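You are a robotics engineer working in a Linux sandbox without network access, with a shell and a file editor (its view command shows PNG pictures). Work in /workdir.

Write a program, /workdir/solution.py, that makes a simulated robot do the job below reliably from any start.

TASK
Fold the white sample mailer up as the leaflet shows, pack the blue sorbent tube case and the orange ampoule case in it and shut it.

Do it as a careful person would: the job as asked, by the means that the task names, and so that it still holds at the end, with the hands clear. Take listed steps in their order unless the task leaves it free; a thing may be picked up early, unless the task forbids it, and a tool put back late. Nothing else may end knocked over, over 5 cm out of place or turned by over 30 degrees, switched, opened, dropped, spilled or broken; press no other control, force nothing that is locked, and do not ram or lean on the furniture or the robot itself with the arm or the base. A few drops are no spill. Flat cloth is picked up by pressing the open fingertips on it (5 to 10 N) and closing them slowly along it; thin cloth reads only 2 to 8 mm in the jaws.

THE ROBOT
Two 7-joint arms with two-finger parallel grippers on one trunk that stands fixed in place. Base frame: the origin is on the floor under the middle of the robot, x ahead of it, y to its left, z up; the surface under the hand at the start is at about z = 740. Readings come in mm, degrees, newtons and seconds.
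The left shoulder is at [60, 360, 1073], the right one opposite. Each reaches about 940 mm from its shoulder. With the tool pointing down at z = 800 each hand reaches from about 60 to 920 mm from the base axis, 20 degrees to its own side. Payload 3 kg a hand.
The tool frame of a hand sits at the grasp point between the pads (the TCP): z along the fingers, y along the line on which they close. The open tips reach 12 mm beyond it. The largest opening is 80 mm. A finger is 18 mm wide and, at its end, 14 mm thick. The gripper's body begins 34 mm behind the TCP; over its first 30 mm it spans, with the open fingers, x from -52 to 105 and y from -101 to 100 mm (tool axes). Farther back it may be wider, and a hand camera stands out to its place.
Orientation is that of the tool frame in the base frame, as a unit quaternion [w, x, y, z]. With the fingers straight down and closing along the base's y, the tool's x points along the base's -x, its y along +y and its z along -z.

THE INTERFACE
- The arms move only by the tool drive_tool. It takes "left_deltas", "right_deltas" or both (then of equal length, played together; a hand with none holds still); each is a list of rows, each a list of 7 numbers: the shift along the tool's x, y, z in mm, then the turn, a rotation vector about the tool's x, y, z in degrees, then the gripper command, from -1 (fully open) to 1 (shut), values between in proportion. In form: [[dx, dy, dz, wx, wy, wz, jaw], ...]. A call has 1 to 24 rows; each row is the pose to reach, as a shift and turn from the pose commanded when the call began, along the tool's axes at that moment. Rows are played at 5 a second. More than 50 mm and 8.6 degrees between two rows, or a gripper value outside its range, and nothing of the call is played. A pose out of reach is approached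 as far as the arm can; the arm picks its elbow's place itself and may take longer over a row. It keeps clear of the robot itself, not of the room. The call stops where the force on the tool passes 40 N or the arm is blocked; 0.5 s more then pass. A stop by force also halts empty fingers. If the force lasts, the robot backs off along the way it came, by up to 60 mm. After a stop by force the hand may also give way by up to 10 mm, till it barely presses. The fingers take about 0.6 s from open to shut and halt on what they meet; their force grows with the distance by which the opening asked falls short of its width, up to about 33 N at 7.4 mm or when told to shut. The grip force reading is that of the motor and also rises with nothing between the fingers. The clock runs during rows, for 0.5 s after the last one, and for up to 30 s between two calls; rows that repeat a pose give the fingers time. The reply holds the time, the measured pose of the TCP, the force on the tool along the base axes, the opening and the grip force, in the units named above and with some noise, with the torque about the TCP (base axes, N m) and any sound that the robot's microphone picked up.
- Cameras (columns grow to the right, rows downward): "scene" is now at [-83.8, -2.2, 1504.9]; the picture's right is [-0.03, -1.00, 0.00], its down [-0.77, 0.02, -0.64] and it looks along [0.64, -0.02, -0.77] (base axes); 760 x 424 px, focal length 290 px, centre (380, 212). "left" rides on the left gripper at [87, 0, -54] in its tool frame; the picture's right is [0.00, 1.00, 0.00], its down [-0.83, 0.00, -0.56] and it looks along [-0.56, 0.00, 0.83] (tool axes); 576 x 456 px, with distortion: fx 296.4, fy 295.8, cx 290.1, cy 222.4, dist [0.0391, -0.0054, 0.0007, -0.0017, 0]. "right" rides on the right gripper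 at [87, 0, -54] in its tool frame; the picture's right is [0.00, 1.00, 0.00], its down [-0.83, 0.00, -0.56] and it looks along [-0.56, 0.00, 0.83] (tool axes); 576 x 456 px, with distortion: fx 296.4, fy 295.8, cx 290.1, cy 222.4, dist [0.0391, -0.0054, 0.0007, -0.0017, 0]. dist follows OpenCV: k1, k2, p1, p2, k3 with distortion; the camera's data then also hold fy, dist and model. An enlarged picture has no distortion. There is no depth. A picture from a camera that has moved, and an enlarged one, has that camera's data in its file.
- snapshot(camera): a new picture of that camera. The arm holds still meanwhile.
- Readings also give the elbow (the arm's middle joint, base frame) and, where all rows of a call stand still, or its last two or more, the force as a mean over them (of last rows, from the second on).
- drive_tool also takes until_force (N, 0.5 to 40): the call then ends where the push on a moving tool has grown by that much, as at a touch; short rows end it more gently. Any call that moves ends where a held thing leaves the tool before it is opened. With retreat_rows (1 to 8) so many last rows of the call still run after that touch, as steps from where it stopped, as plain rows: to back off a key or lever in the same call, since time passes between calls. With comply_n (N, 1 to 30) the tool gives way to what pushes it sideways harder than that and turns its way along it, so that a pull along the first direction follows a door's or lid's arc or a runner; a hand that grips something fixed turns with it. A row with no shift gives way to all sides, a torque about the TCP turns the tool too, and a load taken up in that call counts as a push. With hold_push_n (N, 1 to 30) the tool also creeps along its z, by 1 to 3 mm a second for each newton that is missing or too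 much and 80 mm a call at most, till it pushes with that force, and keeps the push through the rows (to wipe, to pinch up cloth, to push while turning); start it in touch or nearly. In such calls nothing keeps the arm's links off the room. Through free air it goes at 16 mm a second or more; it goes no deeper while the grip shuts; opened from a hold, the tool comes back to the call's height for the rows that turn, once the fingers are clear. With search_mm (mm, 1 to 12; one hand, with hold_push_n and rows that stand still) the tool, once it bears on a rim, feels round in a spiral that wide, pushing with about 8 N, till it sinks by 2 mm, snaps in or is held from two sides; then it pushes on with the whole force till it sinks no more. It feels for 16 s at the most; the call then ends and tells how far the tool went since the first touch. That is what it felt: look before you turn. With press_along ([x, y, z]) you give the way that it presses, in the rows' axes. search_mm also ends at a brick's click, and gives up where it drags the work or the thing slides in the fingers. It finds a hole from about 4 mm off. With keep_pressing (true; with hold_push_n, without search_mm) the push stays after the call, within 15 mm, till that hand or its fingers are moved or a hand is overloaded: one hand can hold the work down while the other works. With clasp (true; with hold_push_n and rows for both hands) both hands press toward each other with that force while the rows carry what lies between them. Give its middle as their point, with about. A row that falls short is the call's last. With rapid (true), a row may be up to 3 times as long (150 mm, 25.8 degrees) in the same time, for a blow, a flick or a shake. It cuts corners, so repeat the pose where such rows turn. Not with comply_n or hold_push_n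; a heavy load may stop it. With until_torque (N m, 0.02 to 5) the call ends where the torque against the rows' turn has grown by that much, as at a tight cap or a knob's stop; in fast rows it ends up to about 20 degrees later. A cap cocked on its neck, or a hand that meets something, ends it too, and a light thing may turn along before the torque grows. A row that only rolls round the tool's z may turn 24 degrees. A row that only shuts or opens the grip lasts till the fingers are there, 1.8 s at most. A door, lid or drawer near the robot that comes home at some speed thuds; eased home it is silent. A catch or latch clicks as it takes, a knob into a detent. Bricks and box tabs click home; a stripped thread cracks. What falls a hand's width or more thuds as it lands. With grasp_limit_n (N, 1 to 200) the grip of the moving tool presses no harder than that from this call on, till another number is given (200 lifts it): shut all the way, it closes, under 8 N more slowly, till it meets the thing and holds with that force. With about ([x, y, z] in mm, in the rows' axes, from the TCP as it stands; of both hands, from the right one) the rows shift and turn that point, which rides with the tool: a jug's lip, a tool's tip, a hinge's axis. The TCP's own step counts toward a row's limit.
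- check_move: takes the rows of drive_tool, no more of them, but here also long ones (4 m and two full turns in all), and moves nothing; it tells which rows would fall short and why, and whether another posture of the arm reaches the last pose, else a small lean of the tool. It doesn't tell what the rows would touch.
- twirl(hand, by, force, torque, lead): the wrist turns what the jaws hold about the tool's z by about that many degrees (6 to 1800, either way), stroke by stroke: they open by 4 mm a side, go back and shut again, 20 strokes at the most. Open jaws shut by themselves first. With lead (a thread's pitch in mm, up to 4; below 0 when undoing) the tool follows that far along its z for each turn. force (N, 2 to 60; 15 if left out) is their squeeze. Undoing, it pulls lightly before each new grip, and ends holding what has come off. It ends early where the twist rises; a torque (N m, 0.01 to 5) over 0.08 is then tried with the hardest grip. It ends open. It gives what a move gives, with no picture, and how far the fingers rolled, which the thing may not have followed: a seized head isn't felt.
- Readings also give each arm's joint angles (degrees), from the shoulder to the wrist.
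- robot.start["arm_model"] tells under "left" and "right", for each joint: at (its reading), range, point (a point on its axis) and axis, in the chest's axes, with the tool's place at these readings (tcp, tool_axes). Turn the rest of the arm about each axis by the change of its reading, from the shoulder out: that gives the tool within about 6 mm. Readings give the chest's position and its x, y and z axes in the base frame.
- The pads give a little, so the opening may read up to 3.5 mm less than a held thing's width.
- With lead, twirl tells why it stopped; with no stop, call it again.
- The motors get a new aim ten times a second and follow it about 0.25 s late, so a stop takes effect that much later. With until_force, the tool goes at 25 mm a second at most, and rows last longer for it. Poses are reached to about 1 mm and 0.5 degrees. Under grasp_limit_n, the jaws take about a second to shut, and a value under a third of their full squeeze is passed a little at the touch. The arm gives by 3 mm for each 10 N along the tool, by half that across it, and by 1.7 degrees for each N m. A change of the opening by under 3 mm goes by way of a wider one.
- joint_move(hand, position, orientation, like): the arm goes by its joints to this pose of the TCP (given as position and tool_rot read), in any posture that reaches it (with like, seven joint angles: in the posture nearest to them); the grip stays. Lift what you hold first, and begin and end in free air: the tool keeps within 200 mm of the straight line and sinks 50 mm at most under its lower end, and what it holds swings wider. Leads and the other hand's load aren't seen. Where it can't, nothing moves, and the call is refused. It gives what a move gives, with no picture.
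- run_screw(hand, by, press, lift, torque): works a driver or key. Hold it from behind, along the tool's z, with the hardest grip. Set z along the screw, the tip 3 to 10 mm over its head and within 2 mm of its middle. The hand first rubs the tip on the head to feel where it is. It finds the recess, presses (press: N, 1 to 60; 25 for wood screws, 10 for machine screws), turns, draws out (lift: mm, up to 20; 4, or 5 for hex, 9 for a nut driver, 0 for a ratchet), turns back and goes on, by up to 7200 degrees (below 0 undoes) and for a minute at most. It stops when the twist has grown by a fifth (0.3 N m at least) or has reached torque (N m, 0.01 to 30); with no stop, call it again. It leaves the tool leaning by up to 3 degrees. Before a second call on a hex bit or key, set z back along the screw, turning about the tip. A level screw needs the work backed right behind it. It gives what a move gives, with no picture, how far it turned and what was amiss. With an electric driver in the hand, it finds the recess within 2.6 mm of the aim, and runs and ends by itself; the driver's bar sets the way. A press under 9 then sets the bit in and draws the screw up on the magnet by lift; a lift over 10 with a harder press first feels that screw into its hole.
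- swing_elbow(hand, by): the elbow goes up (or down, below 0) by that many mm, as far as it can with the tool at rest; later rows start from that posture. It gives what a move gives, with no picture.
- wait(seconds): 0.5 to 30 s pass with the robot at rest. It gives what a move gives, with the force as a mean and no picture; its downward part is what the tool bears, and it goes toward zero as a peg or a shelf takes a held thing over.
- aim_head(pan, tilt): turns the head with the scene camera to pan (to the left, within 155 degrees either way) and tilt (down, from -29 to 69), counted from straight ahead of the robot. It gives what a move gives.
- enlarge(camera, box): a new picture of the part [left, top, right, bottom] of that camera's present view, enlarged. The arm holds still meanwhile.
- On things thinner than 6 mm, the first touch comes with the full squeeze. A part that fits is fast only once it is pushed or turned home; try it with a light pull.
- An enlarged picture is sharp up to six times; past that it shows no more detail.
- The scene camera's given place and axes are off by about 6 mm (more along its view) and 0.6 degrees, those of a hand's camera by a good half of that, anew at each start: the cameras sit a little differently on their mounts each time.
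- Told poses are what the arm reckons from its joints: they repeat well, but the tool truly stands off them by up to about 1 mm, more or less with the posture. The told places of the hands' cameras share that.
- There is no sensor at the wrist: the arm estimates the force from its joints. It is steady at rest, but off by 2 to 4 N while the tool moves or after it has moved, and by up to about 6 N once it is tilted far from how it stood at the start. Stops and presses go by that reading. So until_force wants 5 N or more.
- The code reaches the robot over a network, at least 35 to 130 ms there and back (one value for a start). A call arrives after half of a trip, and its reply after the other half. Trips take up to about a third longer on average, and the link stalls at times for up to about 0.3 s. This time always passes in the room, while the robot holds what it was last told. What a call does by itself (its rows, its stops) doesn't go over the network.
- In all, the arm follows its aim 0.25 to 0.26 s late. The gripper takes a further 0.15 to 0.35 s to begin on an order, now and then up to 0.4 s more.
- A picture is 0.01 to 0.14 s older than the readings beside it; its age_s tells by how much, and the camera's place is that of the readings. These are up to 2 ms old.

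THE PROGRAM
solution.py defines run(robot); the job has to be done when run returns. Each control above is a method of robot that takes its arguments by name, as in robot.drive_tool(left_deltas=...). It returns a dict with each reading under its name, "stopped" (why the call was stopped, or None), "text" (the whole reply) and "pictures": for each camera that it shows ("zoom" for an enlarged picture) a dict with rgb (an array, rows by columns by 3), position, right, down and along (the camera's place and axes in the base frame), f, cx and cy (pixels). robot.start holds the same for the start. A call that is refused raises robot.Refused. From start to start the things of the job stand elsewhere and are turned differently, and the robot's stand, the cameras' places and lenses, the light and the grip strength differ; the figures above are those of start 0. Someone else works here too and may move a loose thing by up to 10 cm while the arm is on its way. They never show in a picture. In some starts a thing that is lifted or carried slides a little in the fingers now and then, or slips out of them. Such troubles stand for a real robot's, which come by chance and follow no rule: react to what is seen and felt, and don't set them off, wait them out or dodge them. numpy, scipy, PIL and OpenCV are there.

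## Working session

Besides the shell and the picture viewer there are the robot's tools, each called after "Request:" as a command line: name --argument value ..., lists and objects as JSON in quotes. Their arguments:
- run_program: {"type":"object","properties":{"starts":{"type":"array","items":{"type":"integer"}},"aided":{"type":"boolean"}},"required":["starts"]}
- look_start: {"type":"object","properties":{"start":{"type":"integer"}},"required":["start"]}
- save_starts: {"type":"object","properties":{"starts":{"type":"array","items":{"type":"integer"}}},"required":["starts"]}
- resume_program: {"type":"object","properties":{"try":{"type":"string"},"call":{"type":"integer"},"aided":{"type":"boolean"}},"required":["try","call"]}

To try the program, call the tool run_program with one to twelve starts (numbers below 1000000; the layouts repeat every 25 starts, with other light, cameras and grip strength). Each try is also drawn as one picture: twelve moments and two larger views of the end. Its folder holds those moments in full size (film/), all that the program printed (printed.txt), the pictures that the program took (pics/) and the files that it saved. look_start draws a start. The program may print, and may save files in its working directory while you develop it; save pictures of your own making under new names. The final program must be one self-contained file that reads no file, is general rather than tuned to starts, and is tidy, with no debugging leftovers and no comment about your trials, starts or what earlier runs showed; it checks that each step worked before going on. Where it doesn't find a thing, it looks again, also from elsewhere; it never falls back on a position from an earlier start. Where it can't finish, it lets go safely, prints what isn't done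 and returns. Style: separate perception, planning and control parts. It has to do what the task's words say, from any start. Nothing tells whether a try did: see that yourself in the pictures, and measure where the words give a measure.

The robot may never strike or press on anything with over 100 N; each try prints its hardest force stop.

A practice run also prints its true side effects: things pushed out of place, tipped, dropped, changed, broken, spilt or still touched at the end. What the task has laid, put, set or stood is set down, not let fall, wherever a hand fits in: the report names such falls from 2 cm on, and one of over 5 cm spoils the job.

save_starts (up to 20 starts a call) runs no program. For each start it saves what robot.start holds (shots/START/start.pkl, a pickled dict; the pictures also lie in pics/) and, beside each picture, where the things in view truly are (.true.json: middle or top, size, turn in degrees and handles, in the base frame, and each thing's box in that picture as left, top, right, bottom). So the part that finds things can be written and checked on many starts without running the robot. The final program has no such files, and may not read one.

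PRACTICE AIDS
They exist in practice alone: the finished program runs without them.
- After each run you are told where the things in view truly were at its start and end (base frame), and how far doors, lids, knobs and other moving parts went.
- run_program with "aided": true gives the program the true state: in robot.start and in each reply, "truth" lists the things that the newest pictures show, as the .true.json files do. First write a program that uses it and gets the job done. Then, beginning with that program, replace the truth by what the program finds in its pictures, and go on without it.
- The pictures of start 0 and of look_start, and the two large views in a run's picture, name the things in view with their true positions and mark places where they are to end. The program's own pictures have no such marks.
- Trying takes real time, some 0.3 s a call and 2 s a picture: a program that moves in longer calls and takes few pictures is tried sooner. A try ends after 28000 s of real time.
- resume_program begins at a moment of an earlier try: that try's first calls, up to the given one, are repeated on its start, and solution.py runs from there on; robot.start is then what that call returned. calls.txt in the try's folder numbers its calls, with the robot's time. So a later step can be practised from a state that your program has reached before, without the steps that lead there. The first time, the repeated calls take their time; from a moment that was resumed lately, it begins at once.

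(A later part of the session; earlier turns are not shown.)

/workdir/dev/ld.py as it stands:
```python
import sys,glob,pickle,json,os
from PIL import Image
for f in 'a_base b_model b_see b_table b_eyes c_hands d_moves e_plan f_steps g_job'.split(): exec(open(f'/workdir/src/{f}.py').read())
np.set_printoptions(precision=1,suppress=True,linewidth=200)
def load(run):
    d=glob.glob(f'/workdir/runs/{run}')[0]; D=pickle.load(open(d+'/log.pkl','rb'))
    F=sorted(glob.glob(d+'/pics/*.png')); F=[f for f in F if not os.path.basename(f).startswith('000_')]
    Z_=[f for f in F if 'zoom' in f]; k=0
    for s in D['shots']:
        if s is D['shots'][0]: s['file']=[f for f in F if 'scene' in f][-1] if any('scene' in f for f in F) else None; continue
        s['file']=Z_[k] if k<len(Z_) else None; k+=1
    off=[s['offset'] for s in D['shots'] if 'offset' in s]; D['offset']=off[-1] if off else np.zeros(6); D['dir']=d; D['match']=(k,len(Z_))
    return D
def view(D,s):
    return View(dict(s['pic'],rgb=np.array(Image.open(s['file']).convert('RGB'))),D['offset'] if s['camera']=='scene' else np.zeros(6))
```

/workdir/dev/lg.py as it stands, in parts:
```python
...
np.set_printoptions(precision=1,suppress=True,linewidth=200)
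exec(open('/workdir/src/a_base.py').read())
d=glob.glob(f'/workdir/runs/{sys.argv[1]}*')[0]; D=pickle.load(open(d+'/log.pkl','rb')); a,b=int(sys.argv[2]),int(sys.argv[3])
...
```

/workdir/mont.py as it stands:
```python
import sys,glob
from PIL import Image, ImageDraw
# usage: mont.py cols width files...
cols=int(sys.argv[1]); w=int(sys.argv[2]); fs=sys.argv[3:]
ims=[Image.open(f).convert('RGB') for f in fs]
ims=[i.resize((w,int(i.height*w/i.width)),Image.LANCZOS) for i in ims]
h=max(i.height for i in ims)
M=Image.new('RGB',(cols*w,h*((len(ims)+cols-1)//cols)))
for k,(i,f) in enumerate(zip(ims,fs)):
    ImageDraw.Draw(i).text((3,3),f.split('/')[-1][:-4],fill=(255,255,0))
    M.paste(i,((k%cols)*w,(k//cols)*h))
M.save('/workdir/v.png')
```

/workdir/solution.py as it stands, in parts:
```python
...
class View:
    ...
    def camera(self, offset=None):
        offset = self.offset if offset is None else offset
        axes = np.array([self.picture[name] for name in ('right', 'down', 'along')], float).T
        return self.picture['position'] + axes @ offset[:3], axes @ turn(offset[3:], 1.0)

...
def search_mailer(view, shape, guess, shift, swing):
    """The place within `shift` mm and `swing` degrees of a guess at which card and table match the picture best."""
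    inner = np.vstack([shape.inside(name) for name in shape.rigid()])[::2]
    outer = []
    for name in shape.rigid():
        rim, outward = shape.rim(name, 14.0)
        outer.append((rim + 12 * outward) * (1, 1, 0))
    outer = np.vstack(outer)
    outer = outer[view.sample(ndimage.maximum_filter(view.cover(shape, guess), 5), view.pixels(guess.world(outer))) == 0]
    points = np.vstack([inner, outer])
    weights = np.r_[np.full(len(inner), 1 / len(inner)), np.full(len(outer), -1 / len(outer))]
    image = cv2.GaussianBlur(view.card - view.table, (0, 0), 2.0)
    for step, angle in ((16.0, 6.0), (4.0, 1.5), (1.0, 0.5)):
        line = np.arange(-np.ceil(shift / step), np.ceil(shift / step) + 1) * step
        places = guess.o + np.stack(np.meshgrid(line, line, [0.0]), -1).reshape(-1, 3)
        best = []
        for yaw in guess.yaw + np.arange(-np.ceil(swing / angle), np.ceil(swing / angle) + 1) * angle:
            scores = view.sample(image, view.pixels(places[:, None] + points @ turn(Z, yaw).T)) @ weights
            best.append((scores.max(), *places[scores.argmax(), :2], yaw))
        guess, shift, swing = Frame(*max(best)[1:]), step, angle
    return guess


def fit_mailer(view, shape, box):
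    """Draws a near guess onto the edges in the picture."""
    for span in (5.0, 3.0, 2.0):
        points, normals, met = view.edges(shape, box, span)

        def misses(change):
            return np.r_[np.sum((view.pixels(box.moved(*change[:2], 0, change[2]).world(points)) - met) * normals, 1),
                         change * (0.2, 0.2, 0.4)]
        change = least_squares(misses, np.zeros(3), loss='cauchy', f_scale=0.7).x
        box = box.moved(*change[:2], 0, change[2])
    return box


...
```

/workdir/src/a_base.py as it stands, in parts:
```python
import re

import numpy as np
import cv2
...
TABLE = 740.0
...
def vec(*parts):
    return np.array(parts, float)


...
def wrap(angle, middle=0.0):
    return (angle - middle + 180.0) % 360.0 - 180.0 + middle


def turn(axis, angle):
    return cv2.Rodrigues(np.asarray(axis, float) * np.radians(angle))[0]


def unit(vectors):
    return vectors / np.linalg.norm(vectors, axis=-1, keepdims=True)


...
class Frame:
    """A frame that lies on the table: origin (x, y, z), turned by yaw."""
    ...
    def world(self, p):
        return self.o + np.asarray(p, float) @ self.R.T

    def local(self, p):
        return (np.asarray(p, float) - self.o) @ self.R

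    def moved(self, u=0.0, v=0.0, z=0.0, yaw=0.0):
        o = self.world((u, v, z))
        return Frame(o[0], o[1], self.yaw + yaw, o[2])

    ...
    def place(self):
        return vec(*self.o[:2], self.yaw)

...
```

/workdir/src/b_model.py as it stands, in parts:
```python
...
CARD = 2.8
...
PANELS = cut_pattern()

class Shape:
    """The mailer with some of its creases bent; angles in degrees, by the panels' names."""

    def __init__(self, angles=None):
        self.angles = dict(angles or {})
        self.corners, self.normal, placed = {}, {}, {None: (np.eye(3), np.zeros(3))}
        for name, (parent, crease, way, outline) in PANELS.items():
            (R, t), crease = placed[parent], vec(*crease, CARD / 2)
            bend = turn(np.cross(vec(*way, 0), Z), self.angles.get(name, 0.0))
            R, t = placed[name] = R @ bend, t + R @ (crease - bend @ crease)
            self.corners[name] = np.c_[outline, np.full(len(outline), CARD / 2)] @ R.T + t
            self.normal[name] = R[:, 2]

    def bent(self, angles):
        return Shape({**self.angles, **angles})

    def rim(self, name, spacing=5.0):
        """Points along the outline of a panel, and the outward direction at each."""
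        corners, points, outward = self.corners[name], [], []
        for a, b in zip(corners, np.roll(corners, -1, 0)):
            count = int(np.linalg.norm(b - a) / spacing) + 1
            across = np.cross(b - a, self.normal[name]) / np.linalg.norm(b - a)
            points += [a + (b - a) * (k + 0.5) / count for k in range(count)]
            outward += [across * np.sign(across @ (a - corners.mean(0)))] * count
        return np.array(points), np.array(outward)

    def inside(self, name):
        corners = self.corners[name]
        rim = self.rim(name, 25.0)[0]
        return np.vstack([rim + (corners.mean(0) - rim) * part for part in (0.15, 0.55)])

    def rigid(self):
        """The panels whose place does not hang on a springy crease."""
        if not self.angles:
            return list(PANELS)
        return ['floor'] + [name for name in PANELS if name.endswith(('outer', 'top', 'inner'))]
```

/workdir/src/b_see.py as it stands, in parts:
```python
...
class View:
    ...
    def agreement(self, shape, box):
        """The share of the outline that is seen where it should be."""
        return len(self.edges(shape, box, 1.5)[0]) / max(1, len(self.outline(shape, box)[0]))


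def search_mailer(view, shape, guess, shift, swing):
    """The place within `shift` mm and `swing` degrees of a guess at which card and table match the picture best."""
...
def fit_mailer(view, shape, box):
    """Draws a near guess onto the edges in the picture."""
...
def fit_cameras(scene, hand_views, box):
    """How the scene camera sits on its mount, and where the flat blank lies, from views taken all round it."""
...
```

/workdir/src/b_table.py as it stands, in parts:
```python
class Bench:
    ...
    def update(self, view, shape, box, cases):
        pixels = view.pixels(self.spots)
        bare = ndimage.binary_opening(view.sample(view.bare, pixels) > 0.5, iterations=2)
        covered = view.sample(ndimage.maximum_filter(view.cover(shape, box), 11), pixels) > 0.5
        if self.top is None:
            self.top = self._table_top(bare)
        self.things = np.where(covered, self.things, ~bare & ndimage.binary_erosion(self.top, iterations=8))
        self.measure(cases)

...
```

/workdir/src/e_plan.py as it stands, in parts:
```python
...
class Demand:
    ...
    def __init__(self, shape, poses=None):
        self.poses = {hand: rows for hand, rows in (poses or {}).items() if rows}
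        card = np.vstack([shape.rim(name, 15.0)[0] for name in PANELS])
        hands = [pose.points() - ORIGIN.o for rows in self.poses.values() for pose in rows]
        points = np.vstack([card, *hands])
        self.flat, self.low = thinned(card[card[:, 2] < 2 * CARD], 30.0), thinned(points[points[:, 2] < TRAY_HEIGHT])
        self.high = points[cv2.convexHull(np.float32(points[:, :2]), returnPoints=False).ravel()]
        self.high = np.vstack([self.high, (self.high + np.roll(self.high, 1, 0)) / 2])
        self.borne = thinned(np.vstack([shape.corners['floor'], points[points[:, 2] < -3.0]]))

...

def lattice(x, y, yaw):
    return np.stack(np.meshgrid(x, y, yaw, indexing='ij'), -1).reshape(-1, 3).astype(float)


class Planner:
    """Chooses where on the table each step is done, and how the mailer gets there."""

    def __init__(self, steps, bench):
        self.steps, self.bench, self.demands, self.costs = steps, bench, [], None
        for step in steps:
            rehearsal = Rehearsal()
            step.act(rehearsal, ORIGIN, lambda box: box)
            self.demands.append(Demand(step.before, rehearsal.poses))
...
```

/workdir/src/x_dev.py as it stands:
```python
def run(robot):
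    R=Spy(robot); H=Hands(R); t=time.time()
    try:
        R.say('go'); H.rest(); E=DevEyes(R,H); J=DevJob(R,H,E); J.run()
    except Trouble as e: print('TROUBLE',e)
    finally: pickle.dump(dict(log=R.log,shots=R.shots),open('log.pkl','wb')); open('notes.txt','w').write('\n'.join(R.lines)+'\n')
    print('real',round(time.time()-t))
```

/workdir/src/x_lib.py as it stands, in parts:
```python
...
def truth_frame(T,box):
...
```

View /workdir/v.png

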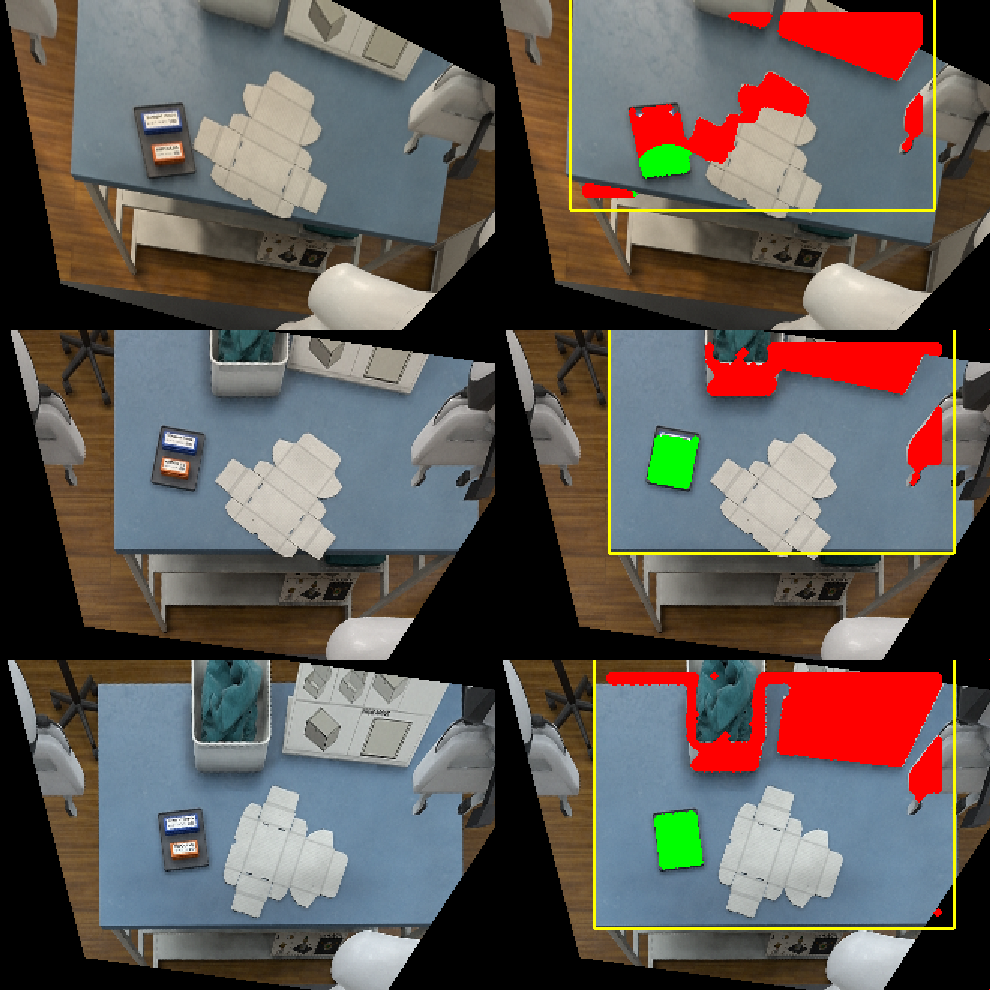

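```bash
cd /workdir; grep -H cal runs/046_*/notes.txt | cut -d/ -f2- | tr '\n' ';' | sed 's/notes.txt//g'; python3 - <<'EOF'
exec(open('/workdir/dev/ld.py').read())
D=load('046_start9'); print(D['match'],D['offset'])
for s in D['shots'][:7]: print(s['n'],s['file'][-14:],np.round(s['pic']['position']),s['pic']['f'])
F=[s['file'] for s in D['shots'][1:6]]
os.system('python3 /workdir/mont.py 3 400 '+' '.join(F))
EOF
```

```text
046_start0/:[16] cal [ 0.9 -1.2] 0.2;046_start1/:[18] cal [0.4 0.1] -0.0;046_start11/:[16] cal [-1.2 -0.1] 0.1;046_start13/:[16] cal [-0.6  0.5] 0.1;046_start16/:[16] cal [ 0.8 -0.8] -0.3;046_start2/:[18] cal [-0.3  0. ] -0.0;046_start21/:[17] cal [ 1.2 -0.7] -0.2;046_start24/:[17] cal [-1.   1.4] -0.3;046_start3/:[16] cal [-0.5  0.5] 0.4;046_start6/:[17] cal [-0.5 -0.7] -0.2;046_start7/:[17] cal [0.5 1.3] 0.3;046_start9/:[17] cal [-0.  -0.2] -0.2;(52, 52) [-4.1 -3.8  0.6  3.3 -1.9  9.3]
5 /006_scene.png [ -82.  -11. 1508.] 293.7
6 s/007_zoom.png [ -82.  -11. 1508.] 575.3
9 s/011_zoom.png [ 545. -141. 1059.] 300.8
12 s/015_zoom.png [ 585. -318. 1059.] 300.8
15 s/018_zoom.png [ 764. -293. 1059.] 300.8
17 s/021_zoom.png [ -82.  -12. 1508.] 1383.6
18 s/022_zoom.png [ -82.  -11. 1508.] 508.3
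```

View /workdir/v.png

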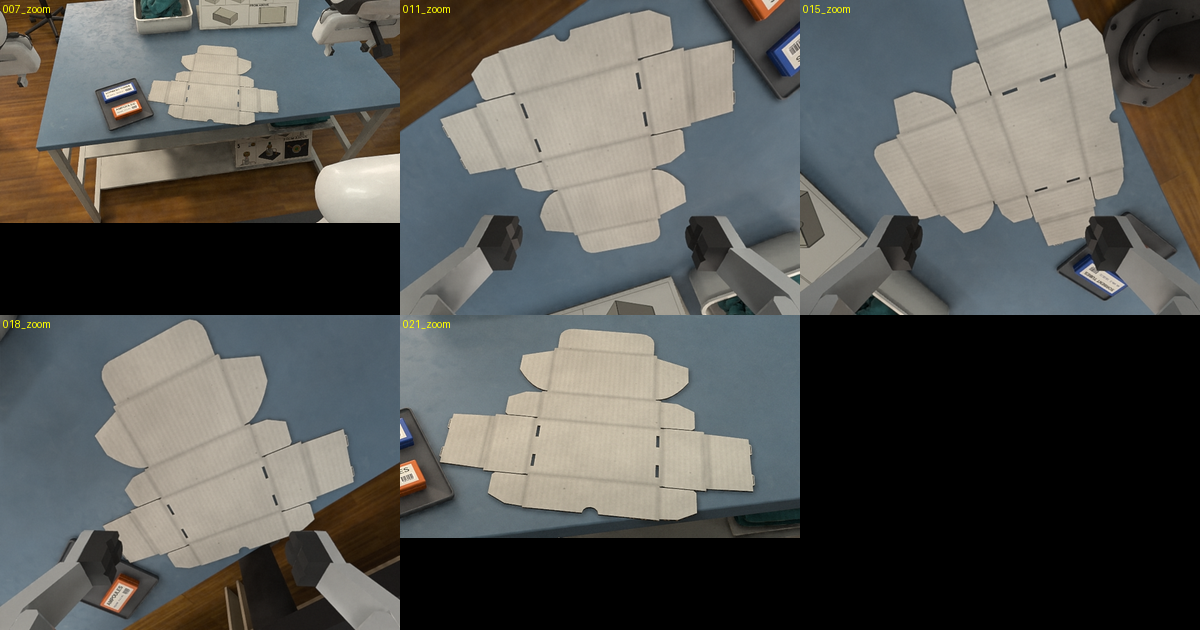

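```bash
cd /workdir; python3 - <<'EOF'
exec(open('/workdir/dev/ld.py').read())
D=load('046_start9'); D['offset']=np.zeros(6)
for s in D['shots'][:7]:
    t=s['truth'].get('white sample mailer'); print(s['n'],t and (t['centre'],t['yaw']))
v=view(D,D['shots'][1]); b=search_mailer(v,Shape(),Frame(620,-200,0),260,180); print(b.place(), v.agreement(Shape(),fit_mailer(v,Shape(),b)))
sc=view(D,D['shots'][5]); b2=search_mailer(sc,Shape(),b,16,6); print(b2.place()); b3=fit_mailer(sc,Shape(),b2); print(b3.place(),sc.agreement(Shape(),b3))
hv=[view(D,s) for s in D['shots'][2:5]]
for h in hv: p=fit_mailer(h,Shape(),search_mailer(h,Shape(),b3,32,6)); print(p.place(),h.agreement(Shape(),p))
print(fit_cameras(sc,hv,b3)[1:])
Image.fromarray(np.uint8(np.hstack([sc.card,sc.table])*255)).save('/workdir/v.png')
EOF
```

```text
5 ([589.0, -195.0, 741.0], -106.0)
6 ([589.0, -195.0, 741.0], -106.0)
9 ([589.0, -195.0, 741.0], -106.0)
12 ([589.0, -195.0, 741.0], -106.0)
15 ([589.0, -195.0, 741.0], -106.0)
17 ([589.0, -195.0, 741.0], -106.0)
18 ([589.0, -195.0, 741.0], -106.0)
[ 613. -195. -105.] 0.9528301886792453
[ 577. -195. -108.]
[ 573.1 -195.3 -107.6] 0.014749262536873156
[ 589.5 -191.7 -105.8] 0.9099099099099099
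[ 587.  -194.2 -105.8] 0.771513353115727
[ 587.8 -197.9 -105.5] 0.8545994065281899
(array([ 0.2, -3.1,  0.1,  0.9,  0. ,  0.4]), array([-1.3,  1.6,  3.2,  0.3, -0.1, -0.1]))
```

View /workdir/v.png

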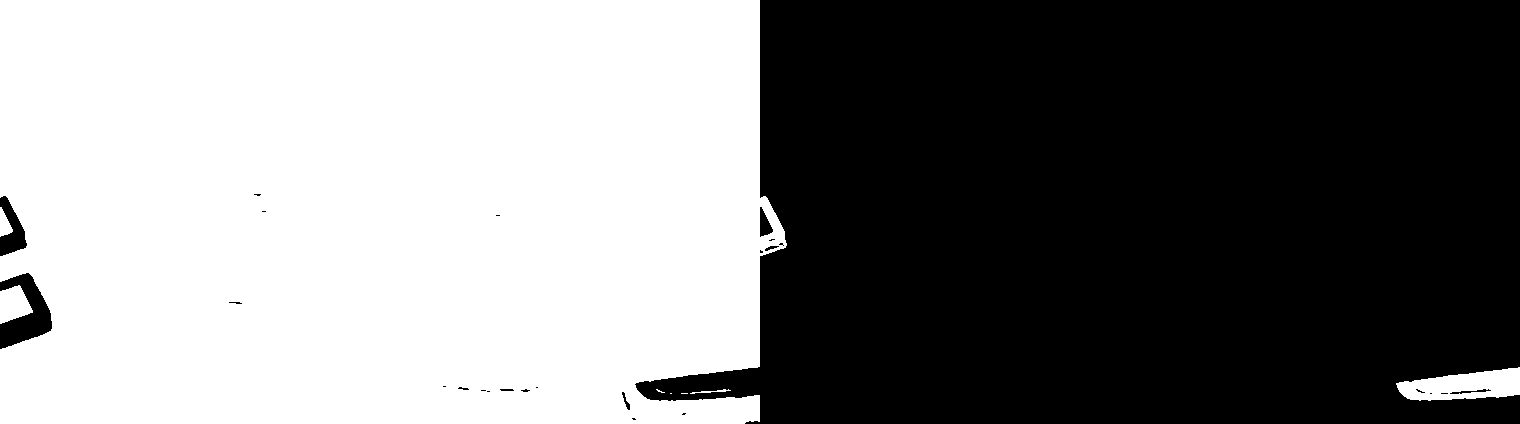

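```bash
cd /workdir; python3 - <<'EOF'
exec(open('/workdir/dev/ld.py').read())
D=load('046_start6'); print(D['match'])
S=[s for s in D['shots'] if s['n']>38]
print([(s['n'],s['tag']) for s in S])
F=[s['file'] for s in S if s['tag'].endswith('check')]+[s['file'] for s in S if s['n'] in(320,325,346)]
os.system('python3 /workdir/mont.py 3 500 '+' '.join(F))
EOF
```

```text
(47, 47)
[(41, 'front wall'), (60, 'front wall check'), (62, 'back wall'), (65, 'back wall'), (89, 'back wall check'), (92, 'left ears'), (101, 'left ears'), (103, 'left ears'), (107, 'left ears'), (139, 'left ears check'), (141, 'right ears'), (145, 'right ears'), (177, 'right ears check'), (179, 'right side wall'), (183, 'right side wall'), (215, 'right side wall check'), (217, 'left side wall'), (221, 'left side wall'), (250, 'left side wall check'), (252, 'left wing'), (256, 'left wing'), (272, 'left wing check'), (274, 'right wing'), (278, 'right wing'), (292, 'right wing check'), (294, 'tuck flap'), (298, 'tuck flap'), (313, 'tuck flap check'), (314, 'packing'), (320, 'packing'), (325, 'packing'), (332, 'packing'), (333, 'packing'), (339, 'packing'), (340, 'packing'), (346, 'packing')]
```

View /workdir/v.png

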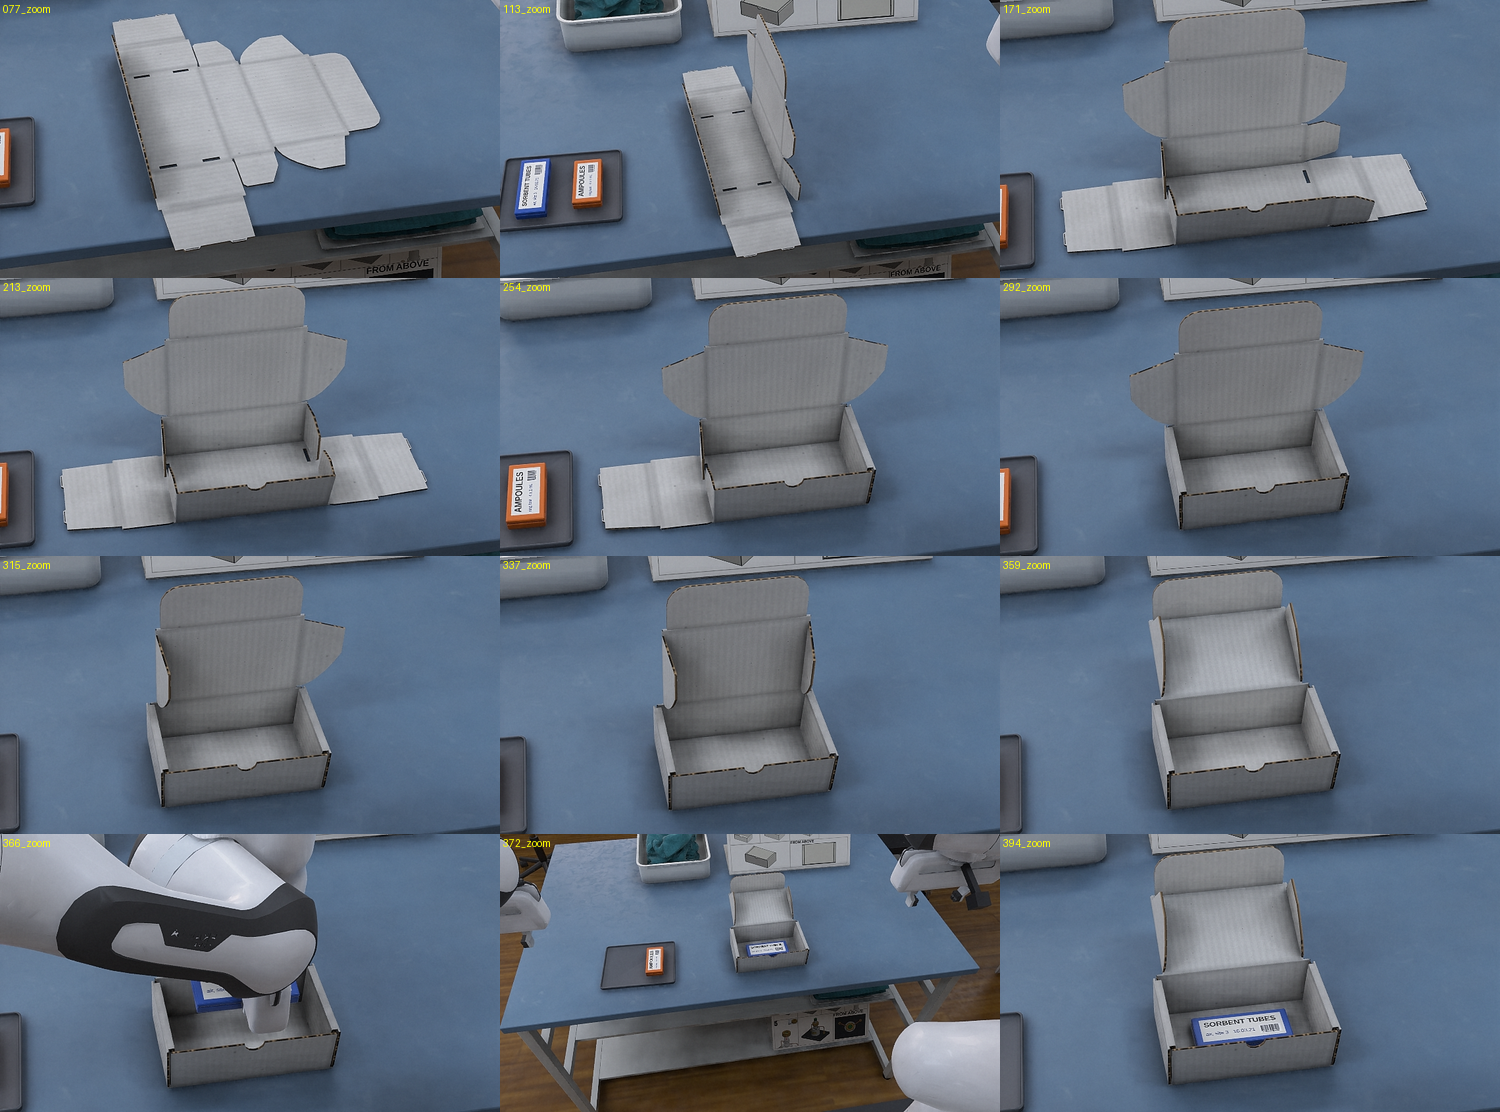

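```bash
cd /workdir; python3 - <<'EOF'
exec(open('/workdir/dev/ld.py').read())
D=load('046_start6')
F=[s['file'] for s in D['shots'] if s['n'] in(20,38,41,62,65,92,103,107,141,145,179,183,217,221,252,256,274,278,294,298)]
os.system('python3 /workdir/mont.py 4 380 '+' '.join(F))
EOF
```

```text
(no output)
```

View /workdir/v.png

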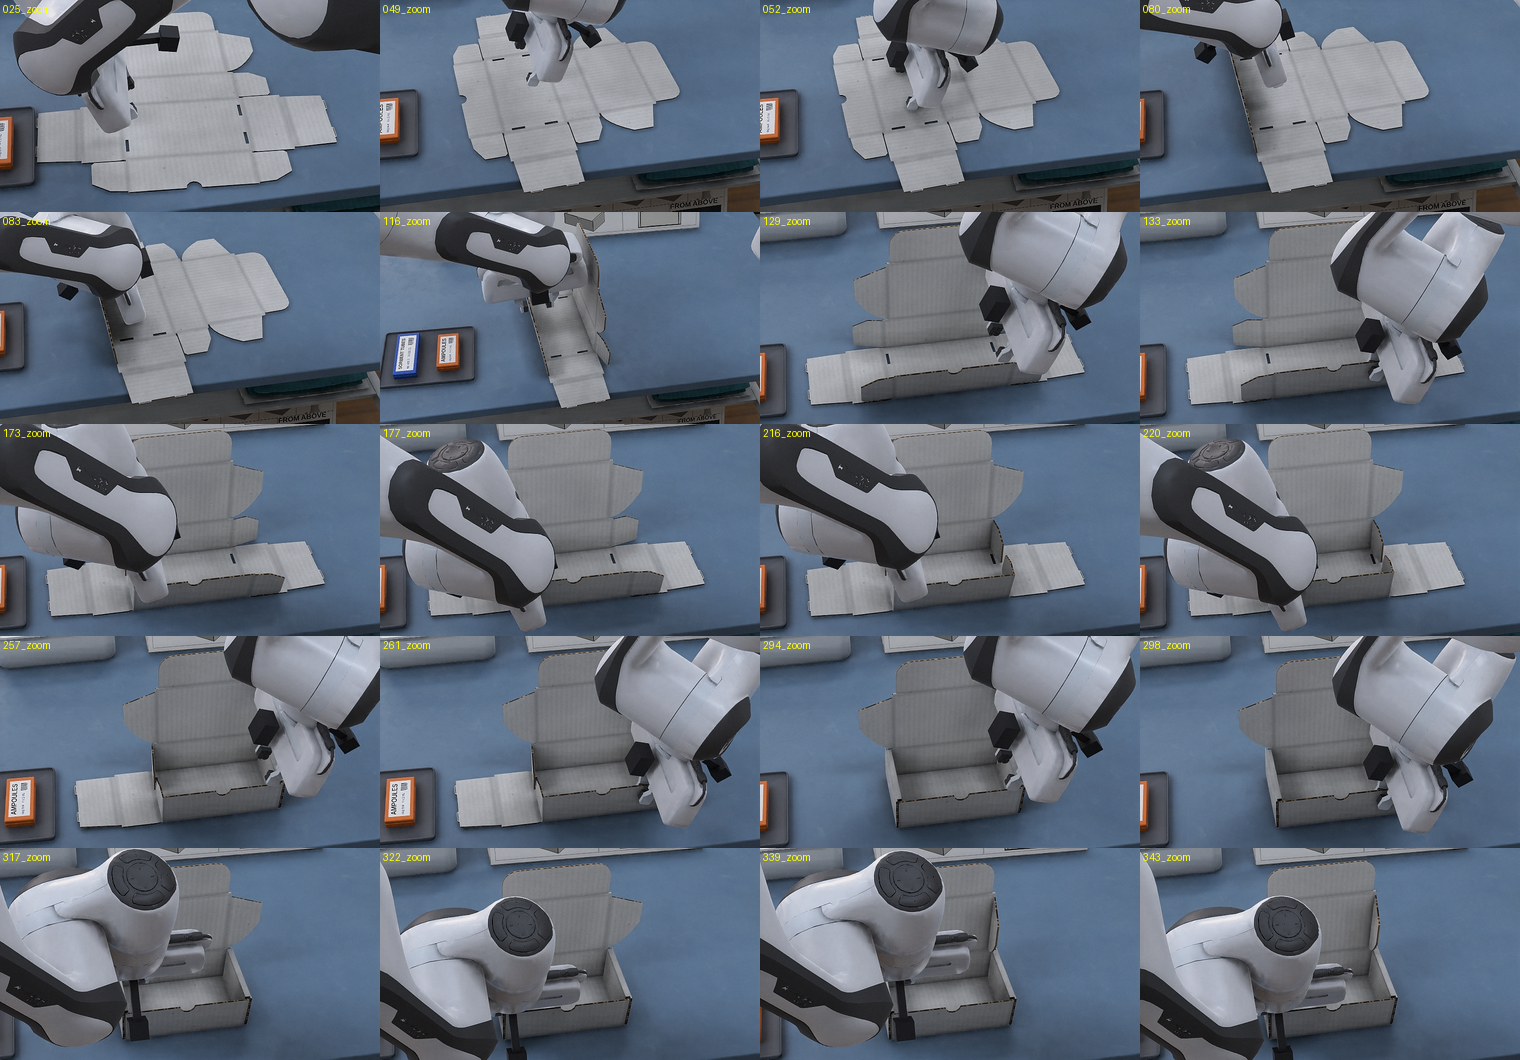

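```bash
cd /workdir; cp -r src src_v2; python3 - <<'EOF'
s=open('src/b_model.py').read()
s=s[:s.index("class Shape:")]+'''class Shape:
    """The mailer with some of its creases bent; angles in degrees, by the panels' names."""

    def __init__(self, angles=None):
        self.angles = dict(angles or {})
        self.corners, self.normal, placed, rims = {}, {}, {None: (np.eye(3), np.zeros(3))}, []
        for name, (parent, crease, way, outline) in PANELS.items():
            (R, t), crease = placed[parent], vec(*crease, CARD / 2)
            bend = turn(np.cross(vec(*way, 0), Z), self.angles.get(name, 0.0))
            R, t = placed[name] = R @ bend, t + R @ (crease - bend @ crease)
            flat = np.c_[outline, np.full(len(outline), CARD / 2)]
            self.corners[name], self.normal[name] = flat @ R.T + t, R[:, 2]
            for a, b in zip(flat, np.roll(flat, -1, 0)):
                count, along = int(np.linalg.norm(b - a) / 5.0) + 1, unit(b - a)
                outward = np.cross(along, Z) * np.sign(np.cross(along, Z) @ (a - flat.mean(0)))
                rims += [(R @ (a + (b - a) * (k + 0.5) / count) + t, R @ outward, R[:, 2]) for k in range(count)]
        self.rim, self.rim_outward, self.rim_normal = np.array(rims).transpose(1, 0, 2)

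    def bent(self, angles):
        return Shape({**self.angles, **angles})

    @cached_property
    def steady(self):
        """Which points of the rim keep their place when the springy creases give a little."""
        locked = ('outer', 'top', 'inner', 'front') if 'right outer' in self.angles else ()
        sprung = self.bent({name: angle + 6 for name, angle in self.angles.items() if not name.endswith(locked)})
        return np.linalg.norm(sprung.rim - self.rim, axis=1) < 1.0
'''
open('src/b_model.py','w').write(s)
s=open('src/a_base.py').read()
s=s.replace("import re\n","import re\nfrom functools import cached_property\n")
open('src/a_base.py','w').write(s)
s=open('src/e_plan.py').read()
s=s.replace("card = np.vstack([shape.rim(name, 15.0)[0] for name in PANELS])","card = np.vstack([shape.rim[::3], *shape.corners.values()])")
open('src/e_plan.py','w').write(s)
EOF
cat > src/b_see.py <<'EOF'


# ---------------------------------------------------------------- perception

def sample(image, pixels):
    return ndimage.map_coordinates(image, np.moveaxis(pixels[..., ::-1], -1, 0), order=1)


def lattice(*lines):
    return np.stack(np.meshgrid(*lines, indexing='ij'), -1).reshape(-1, len(lines)).astype(float)


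class Camera:
    """What is learnt about a camera: how it sits on its mount (mm, degrees) and how it shows card and table."""

    def __init__(self):
        self.offset, self.card, self.table = np.zeros(6), None, None

    def learn_colours(self, colours):
        colours = colours[colours.min(1) > 0]
        hue = np.log(colours[:, 2] / colours[:, 0])
        bright = colours[:, 0] >= np.percentile(colours[:, 0], 88)
        self.card = np.median(colours[bright], 0)
        self.table = np.median(colours[hue > np.median(hue[bright]) + 0.15], 0)


class View:
    """An undistorted picture, sorted into table and card by its hue."""

    def __init__(self, picture, camera):
        self.picture, self.camera = picture, camera
        self.rgb = cv2.GaussianBlur(np.asarray(picture['rgb'], np.float32), (0, 0), 0.9) + 4.0
        if camera.card is None:
            spots = self.pixels(lattice(range(480, 900, 6), range(-450, 50, 6), [TABLE]))
            camera.learn_colours(np.stack([sample(self.rgb[..., k], spots) for k in range(3)], -1))
        red, green, blue = np.moveaxis(self.rgb / camera.card, -1, 0)
        table_red, _, table_blue = camera.table / camera.card
        self.hue = np.log(blue / red) / np.log(table_blue / table_red)
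        self.tint = (blue - red) / (table_blue - table_red)
        self.table = np.float32((self.hue > 0.5) & (self.hue < 1.9) & (blue > 0.35 * table_blue) & (red < 1.7 * table_red))
        self.card = np.float32((np.abs(self.hue) < 0.5) & (red > 0.22))
        self.bare = np.maximum(self.table, (self.hue > 0.25) & (self.hue < 1.0) & (blue > 0.9 * table_blue))
        self.colour = {'blue': (blue > 1.9 * red) & (blue > 1.55 * green), 'orange': (red > 2.3 * blue) & (red > 1.4 * green)}

    def stance(self, offset=None):
        offset = self.camera.offset if offset is None else offset
        axes = np.array([self.picture[name] for name in ('right', 'down', 'along')], float).T
        return self.picture['position'] + axes @ offset[:3], axes @ turn(offset[3:], 1.0)

    def pixels(self, points, offset=None):
        eye, axes = self.stance(offset)
        seen = (points - eye) @ axes
        return seen[..., :2] / np.maximum(seen[..., 2:], 1.0) * self.picture['f'] + (self.picture['cx'], self.picture['cy'])

    def ground(self, pixels, height):
        eye, axes = self.stance()
        rays = np.c_[(pixels - vec(self.picture['cx'], self.picture['cy'])) / self.picture['f'], np.ones(len(pixels))] @ axes.T
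        return eye + rays * ((height - eye[2]) / rays[:, 2:])

    def region(self, *solids):
        """The part of the picture that some convex solids take up."""
        mask = np.zeros(self.hue.shape, np.uint8)
        for corners in solids:
            cv2.fillConvexPoly(mask, cv2.convexHull(np.int32(self.pixels(corners) * 16)), 1, shift=4)
        return np.float32(mask)

    def cover(self, shape, box):
        return self.region(*[box.world(np.vstack([corners + face * shape.normal[name] for face in (-CARD / 2, CARD / 2)]))
                             for name, corners in shape.corners.items()])

    def outline(self, shape, box, steady=True):
        """Points on the mailer's silhouette, with their outward normals in the picture."""
        chosen = shape.steady | (not steady)
        rim, thick = shape.rim[chosen], shape.rim_normal[chosen] * CARD / 2
        at, cover = self.pixels(box.world(rim)), self.cover(shape, box)
        along = self.pixels(box.world(rim + np.cross(shape.rim_outward[chosen], thick))) - at
        across = unit(along[:, ::-1] * (1, -1))
        thick = thick * np.sign(np.sum((self.pixels(box.world(rim + thick)) - at) * across, 1, keepdims=True))
        points, normals = np.vstack([rim + thick, rim - thick]), np.vstack([across, -across])
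        at = self.pixels(box.world(points))
        free = sum(sample(cover, at + normals * step) for step in (2.5, 5, 8)) < 0.3
        free &= sample(cover, at - normals * 4) > 0.9
        return points[free], normals[free]

    def edges(self, shape, box, span):
        """Where the steady ones are met as a step from card to table, at most `span` pixels from where expected."""
        points, normals = self.outline(shape, box)
        at, steps = self.pixels(box.world(points)), np.arange(-span, span + 0.1, 0.5)

        def profile(image, ahead):
            return sample(image, at[:, None] + normals[:, None] * (steps + ahead)[:, None])
        rise = np.maximum(np.maximum(profile(self.tint, 1), 0) - np.maximum(profile(self.tint, -1), 0), 0)
        rise *= (profile(self.hue, -3.5) < 0.5) & (profile(self.table, 4) > 0.5)
        weight = rise ** 2 * (np.abs(steps - steps[rise.argmax(1), None]) <= 1.5)
        found = rise.max(1) > 0.2
        shift = (weight @ steps)[found] / weight.sum(1)[found]
        return points[found], normals[found], at[found] + normals[found] * shift[:, None]

    def agreement(self, shape, box):
        """The shares of the steady outline that are seen in place, and that have bare table inside them."""
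        points, normals = self.outline(shape, box)
        holes = sample(self.table, self.pixels(box.world(points)) - 4 * normals) > 0.5
        return len(self.edges(shape, box, 1.0)[0]) / max(1, len(points)), holes.sum() / max(1, len(points))


def search_mailer(view, shape, guess, shift, swing):
    """The place within `shift` mm and `swing` degrees of a guess at which card and table match the picture best."""
    rim, normals = view.outline(shape, guess, steady=False)
    eye, axes = view.stance()
    outward = unit(normals @ axes[:, :2].T) @ guess.R
    points = np.vstack([rim[::3] + outward[::3] * depth for depth in (-20, -6, 6, 14)])
    weights = np.repeat([1, 1, -1, -1], len(rim[::3]))
    image = cv2.GaussianBlur(view.card - view.table, (0, 0), 2.0)
    for step, angle in ((12.0, 5.0), (4.0, 1.5), (1.0, 0.5)):
        line = np.arange(-np.ceil(shift / step), np.ceil(shift / step) + 1) * step
        places, best = guess.o + lattice(line, line, [0.0]), []
        for yaw in guess.yaw + np.arange(-np.ceil(swing / angle), np.ceil(swing / angle) + 1) * angle:
            scores = sample(image, view.pixels(places[:, None] + points @ turn(Z, yaw).T)) @ weights
            best.append((scores.max(), *places[scores.argmax(), :2], yaw))
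        guess, shift, swing = Frame(*max(best)[1:]), step, angle
    return guess


def fit_mailer(view, shape, box):
    """Draws a near guess onto the edges in the picture."""
    for span in (6.0, 3.0, 2.0):
        points, normals, met = view.edges(shape, box, span)

        def misses(change):
            return np.r_[np.sum((view.pixels(box.moved(*change[:2], 0, change[2]).world(points)) - met) * normals, 1),
                         change * (0.2, 0.2, 0.4)]
        change = least_squares(misses, np.zeros(3), loss='cauchy', f_scale=0.7).x
        box = box.moved(*change[:2], 0, change[2])
    return box


def fit_cameras(views, places):
    """Where the flat blank lies, and how the scene camera (first view) and the hand's sit on their mounts."""
    matches = [view.edges(Shape(), place, 2.0) for view, place in zip(views, places)]
    spread = np.r_[[6.0] * 3, [0.6] * 3, [3.5] * 3, [0.35] * 3]

    def misses(guess):
        place, offsets = Frame(*guess[:3]), [guess[3:9]] + [guess[9:]] * (len(views) - 1)
        return np.concatenate([np.sum((view.pixels(place.world(points), offset) - met) * normals, 1)
                               for view, (points, normals, met), offset in zip(views, matches, offsets)]
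                              + [guess[3:] / spread])
    guess = least_squares(misses, np.r_[places[-1].place(), np.zeros(12)], loss='soft_l1', f_scale=1.0).x
    return Frame(*guess[:3]), guess[3:9], guess[9:]
EOF
python3 - <<'EOF'
s=open('/workdir/src/e_plan.py').read()
a=s.index("def lattice"); b=s.index("class Planner")
open('/workdir/src/e_plan.py','w').write(s[:a]+s[b:])
s=open('/workdir/src/b_table.py').read().replace('view.sample(','sample(')
open('/workdir/src/b_table.py','w').write(s)
s=open('/workdir/dev/ld.py').read()
s=s[:s.index('def view')]+'''def view(D,s):
    C=D.setdefault('cams',{k:Camera() for k in('scene','left','right')})
    return View(dict(s['pic'],rgb=np.array(Image.open(s['file']).convert('RGB'))),C[s['camera']])
def calib(D):
    S=D['shots']; v=view(D,S[1]); b0=search_mailer(v,Shape(),Frame(620,-200,0),260,180)
    V=[view(D,S[k]) for k in(5,2,3,4)]; P=[fit_mailer(v,Shape(),search_mailer(v,Shape(),b0,36,6)) for v in V]; ag=[v.agreement(Shape(),p)[0] for v,p in zip(V,P)]
    box,D['cams']['scene'].offset,D['cams']['right'].offset=fit_cameras(V,P)
    return b0,box,ag
L_={}; exec(open('/workdir/src/x_lib.py').read().split('class Spy')[0],globals())
'''
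open('/workdir/dev/ld.py','w').write(s)
EOF
cat > dev/ev.py <<'EOF'
exec(open('/workdir/dev/ld.py').read())
for run in sys.argv[1:]:
    D=load(run); t=time.time(); b0,box,ag=calib(D); T=truth_frame(D['shots'][5]['truth'],box); E=lambda b,T:np.r_[T.local(b.o)[:2],wrap(b.yaw-T.yaw)]
    print(run,'first',E(b0,T),'cal',E(box,T),np.round(ag,2).tolist(),D['cams']['scene'].offset,D['cams']['scene'].card,D['cams']['scene'].table,f'{time.time()-t:.0f}s'); out=[]; seen=set()
    for s in D['shots']:
        if 'true' not in s: continue
        T=Frame(*s['true']); sh=Shape(s['angles']); v=view(D,s); b=fit_mailer(v,sh,T.moved(2,-2,0,0.7)); a=v.agreement(sh,b); e=E(b,T)
        out.append((s['n'],s['tag'],e,a))
    e=np.array([o[2] for o in out]); a=np.array([o[3] for o in out]); print('   n',len(e),'mean',e.mean(0),'sd',e.std(0),'agree min',a[:,0].min().round(2),'holes max',a[:,1].max().round(2))
    print('   ',' | '.join(f'{n} {t} {e} {a[0]:.2f} {a[1]:.2f}' for n,t,e,a in out if np.abs(e*(1,1,2)).max()>2 or a[0]<0.25 or a[1]>0.03)[:900])
EOF
python3 dev/ev.py 046_start6 046_start7 046_start9 046_start16
```

```text
046_start6 first [-4.4  5.6  0.9] cal [ 0.6 -1.3  0.2] [0.93, 0.79, 0.73, 0.62] [-0.3  4.1 -8.2  0.   0.3  0.5] [195.2 198.  203.9] [ 99.1 123.9 152.2] 5s
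   n 37 mean [ 0.5 -0.6  0. ] sd [0.3 0.6 0.2] agree min 0.32 holes max 0.02
    221 left side wall [ 0.  -2.7 -1.1] 0.34 0.00
046_start7 first [ 0.8 12.  -0. ] cal [ 0.6  1.4 -0.3] [0.81, 0.84, 0.82, 0.77] [-2.6  1.3 -1.7 -0.2 -0.1  0. ] [223.8 217.9 207.9] [118.1 139.9 156.8] 5s
   n 36 mean [ 0.9  0.4 -0.1] sd [0.7 0.6 0.2] agree min 0.39 holes max 0.01
    28 front wall [-0.1  2.   0. ] 0.89 0.01
046_start9 first [-6.6 19.8  0.2] cal [0.1 0.1 0.1] [0.55, 0.86, 0.81, 0.72] [ 0.6  6.3 -5.4 -0.3  0.2  0.4] [206.5 195.2 174.1] [105.8 121.2 128.8] 5s
   n 46 mean [1.  0.8 0. ] sd [1.2 0.9 0.2] agree min 0.24 holes max 0.02
    20 front wall [2.  0.4 0.2] 0.80 0.02 | 132 back wall [-1.2  2.4  0.1] 0.67 0.00 | 134 back wall [-1.3  2.8 -0.3] 0.68 0.00 | 137 back wall [-1.3  2.7 -0.3] 0.71 0.00 | 152 back wall [-1.3  2.5  0.2] 0.72 0.00 | 154 back wall [-1.3  2.7 -0.3] 0.69 0.00 | 157 back wall [-1.2  2.7 -0.4] 0.71 0.00 | 185 left ears [ 0.5  3.6 -0.7] 0.24 0.00 | 194 left ears [2.2 1.  0.1] 0.61 0.01 | 196 left ears [2.2 1.1 0. ] 0.56 0.01 | 204 left ears [2.7 0.1 0.1] 0.51 0.00 | 242 left ears check [ 3.3  0.6 -0. ] 0.53 0.00 | 244 right ears [3.2 0.3 0.1] 0.53 0.00 | 254 right ears [2.1 0.9 0.2] 0.53 0.00 | 258 right ears [2.4 0.8 0.1] 0.44 0.00 | 290 right ears check [2.6 0.6 0.1] 0.60 0.00 | 292 right side wall [2.5 0.6 0.1] 0.53 0.00 | 296 right side wall [2.6 0.6 0.1] 0.45 0.00 | 335 left side wall [ 2.   0.4 -0. ] 0.61 0.00
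046_start16 first [-3.2  2.2  0.2] cal [ 1.  -0.6  0.2] [0.97, 0.59, 0.55, 0.55] [-3.6  4.2 -0.2  0.1  0.  -0. ] [219.3 224.7 221.9] [114.9 143.9 167.8] 5s
   n 23 mean [ 0.1 -0.4  0.2] sd [1.  0.2 0. ] agree min 0.36 holes max 0.01
    
```

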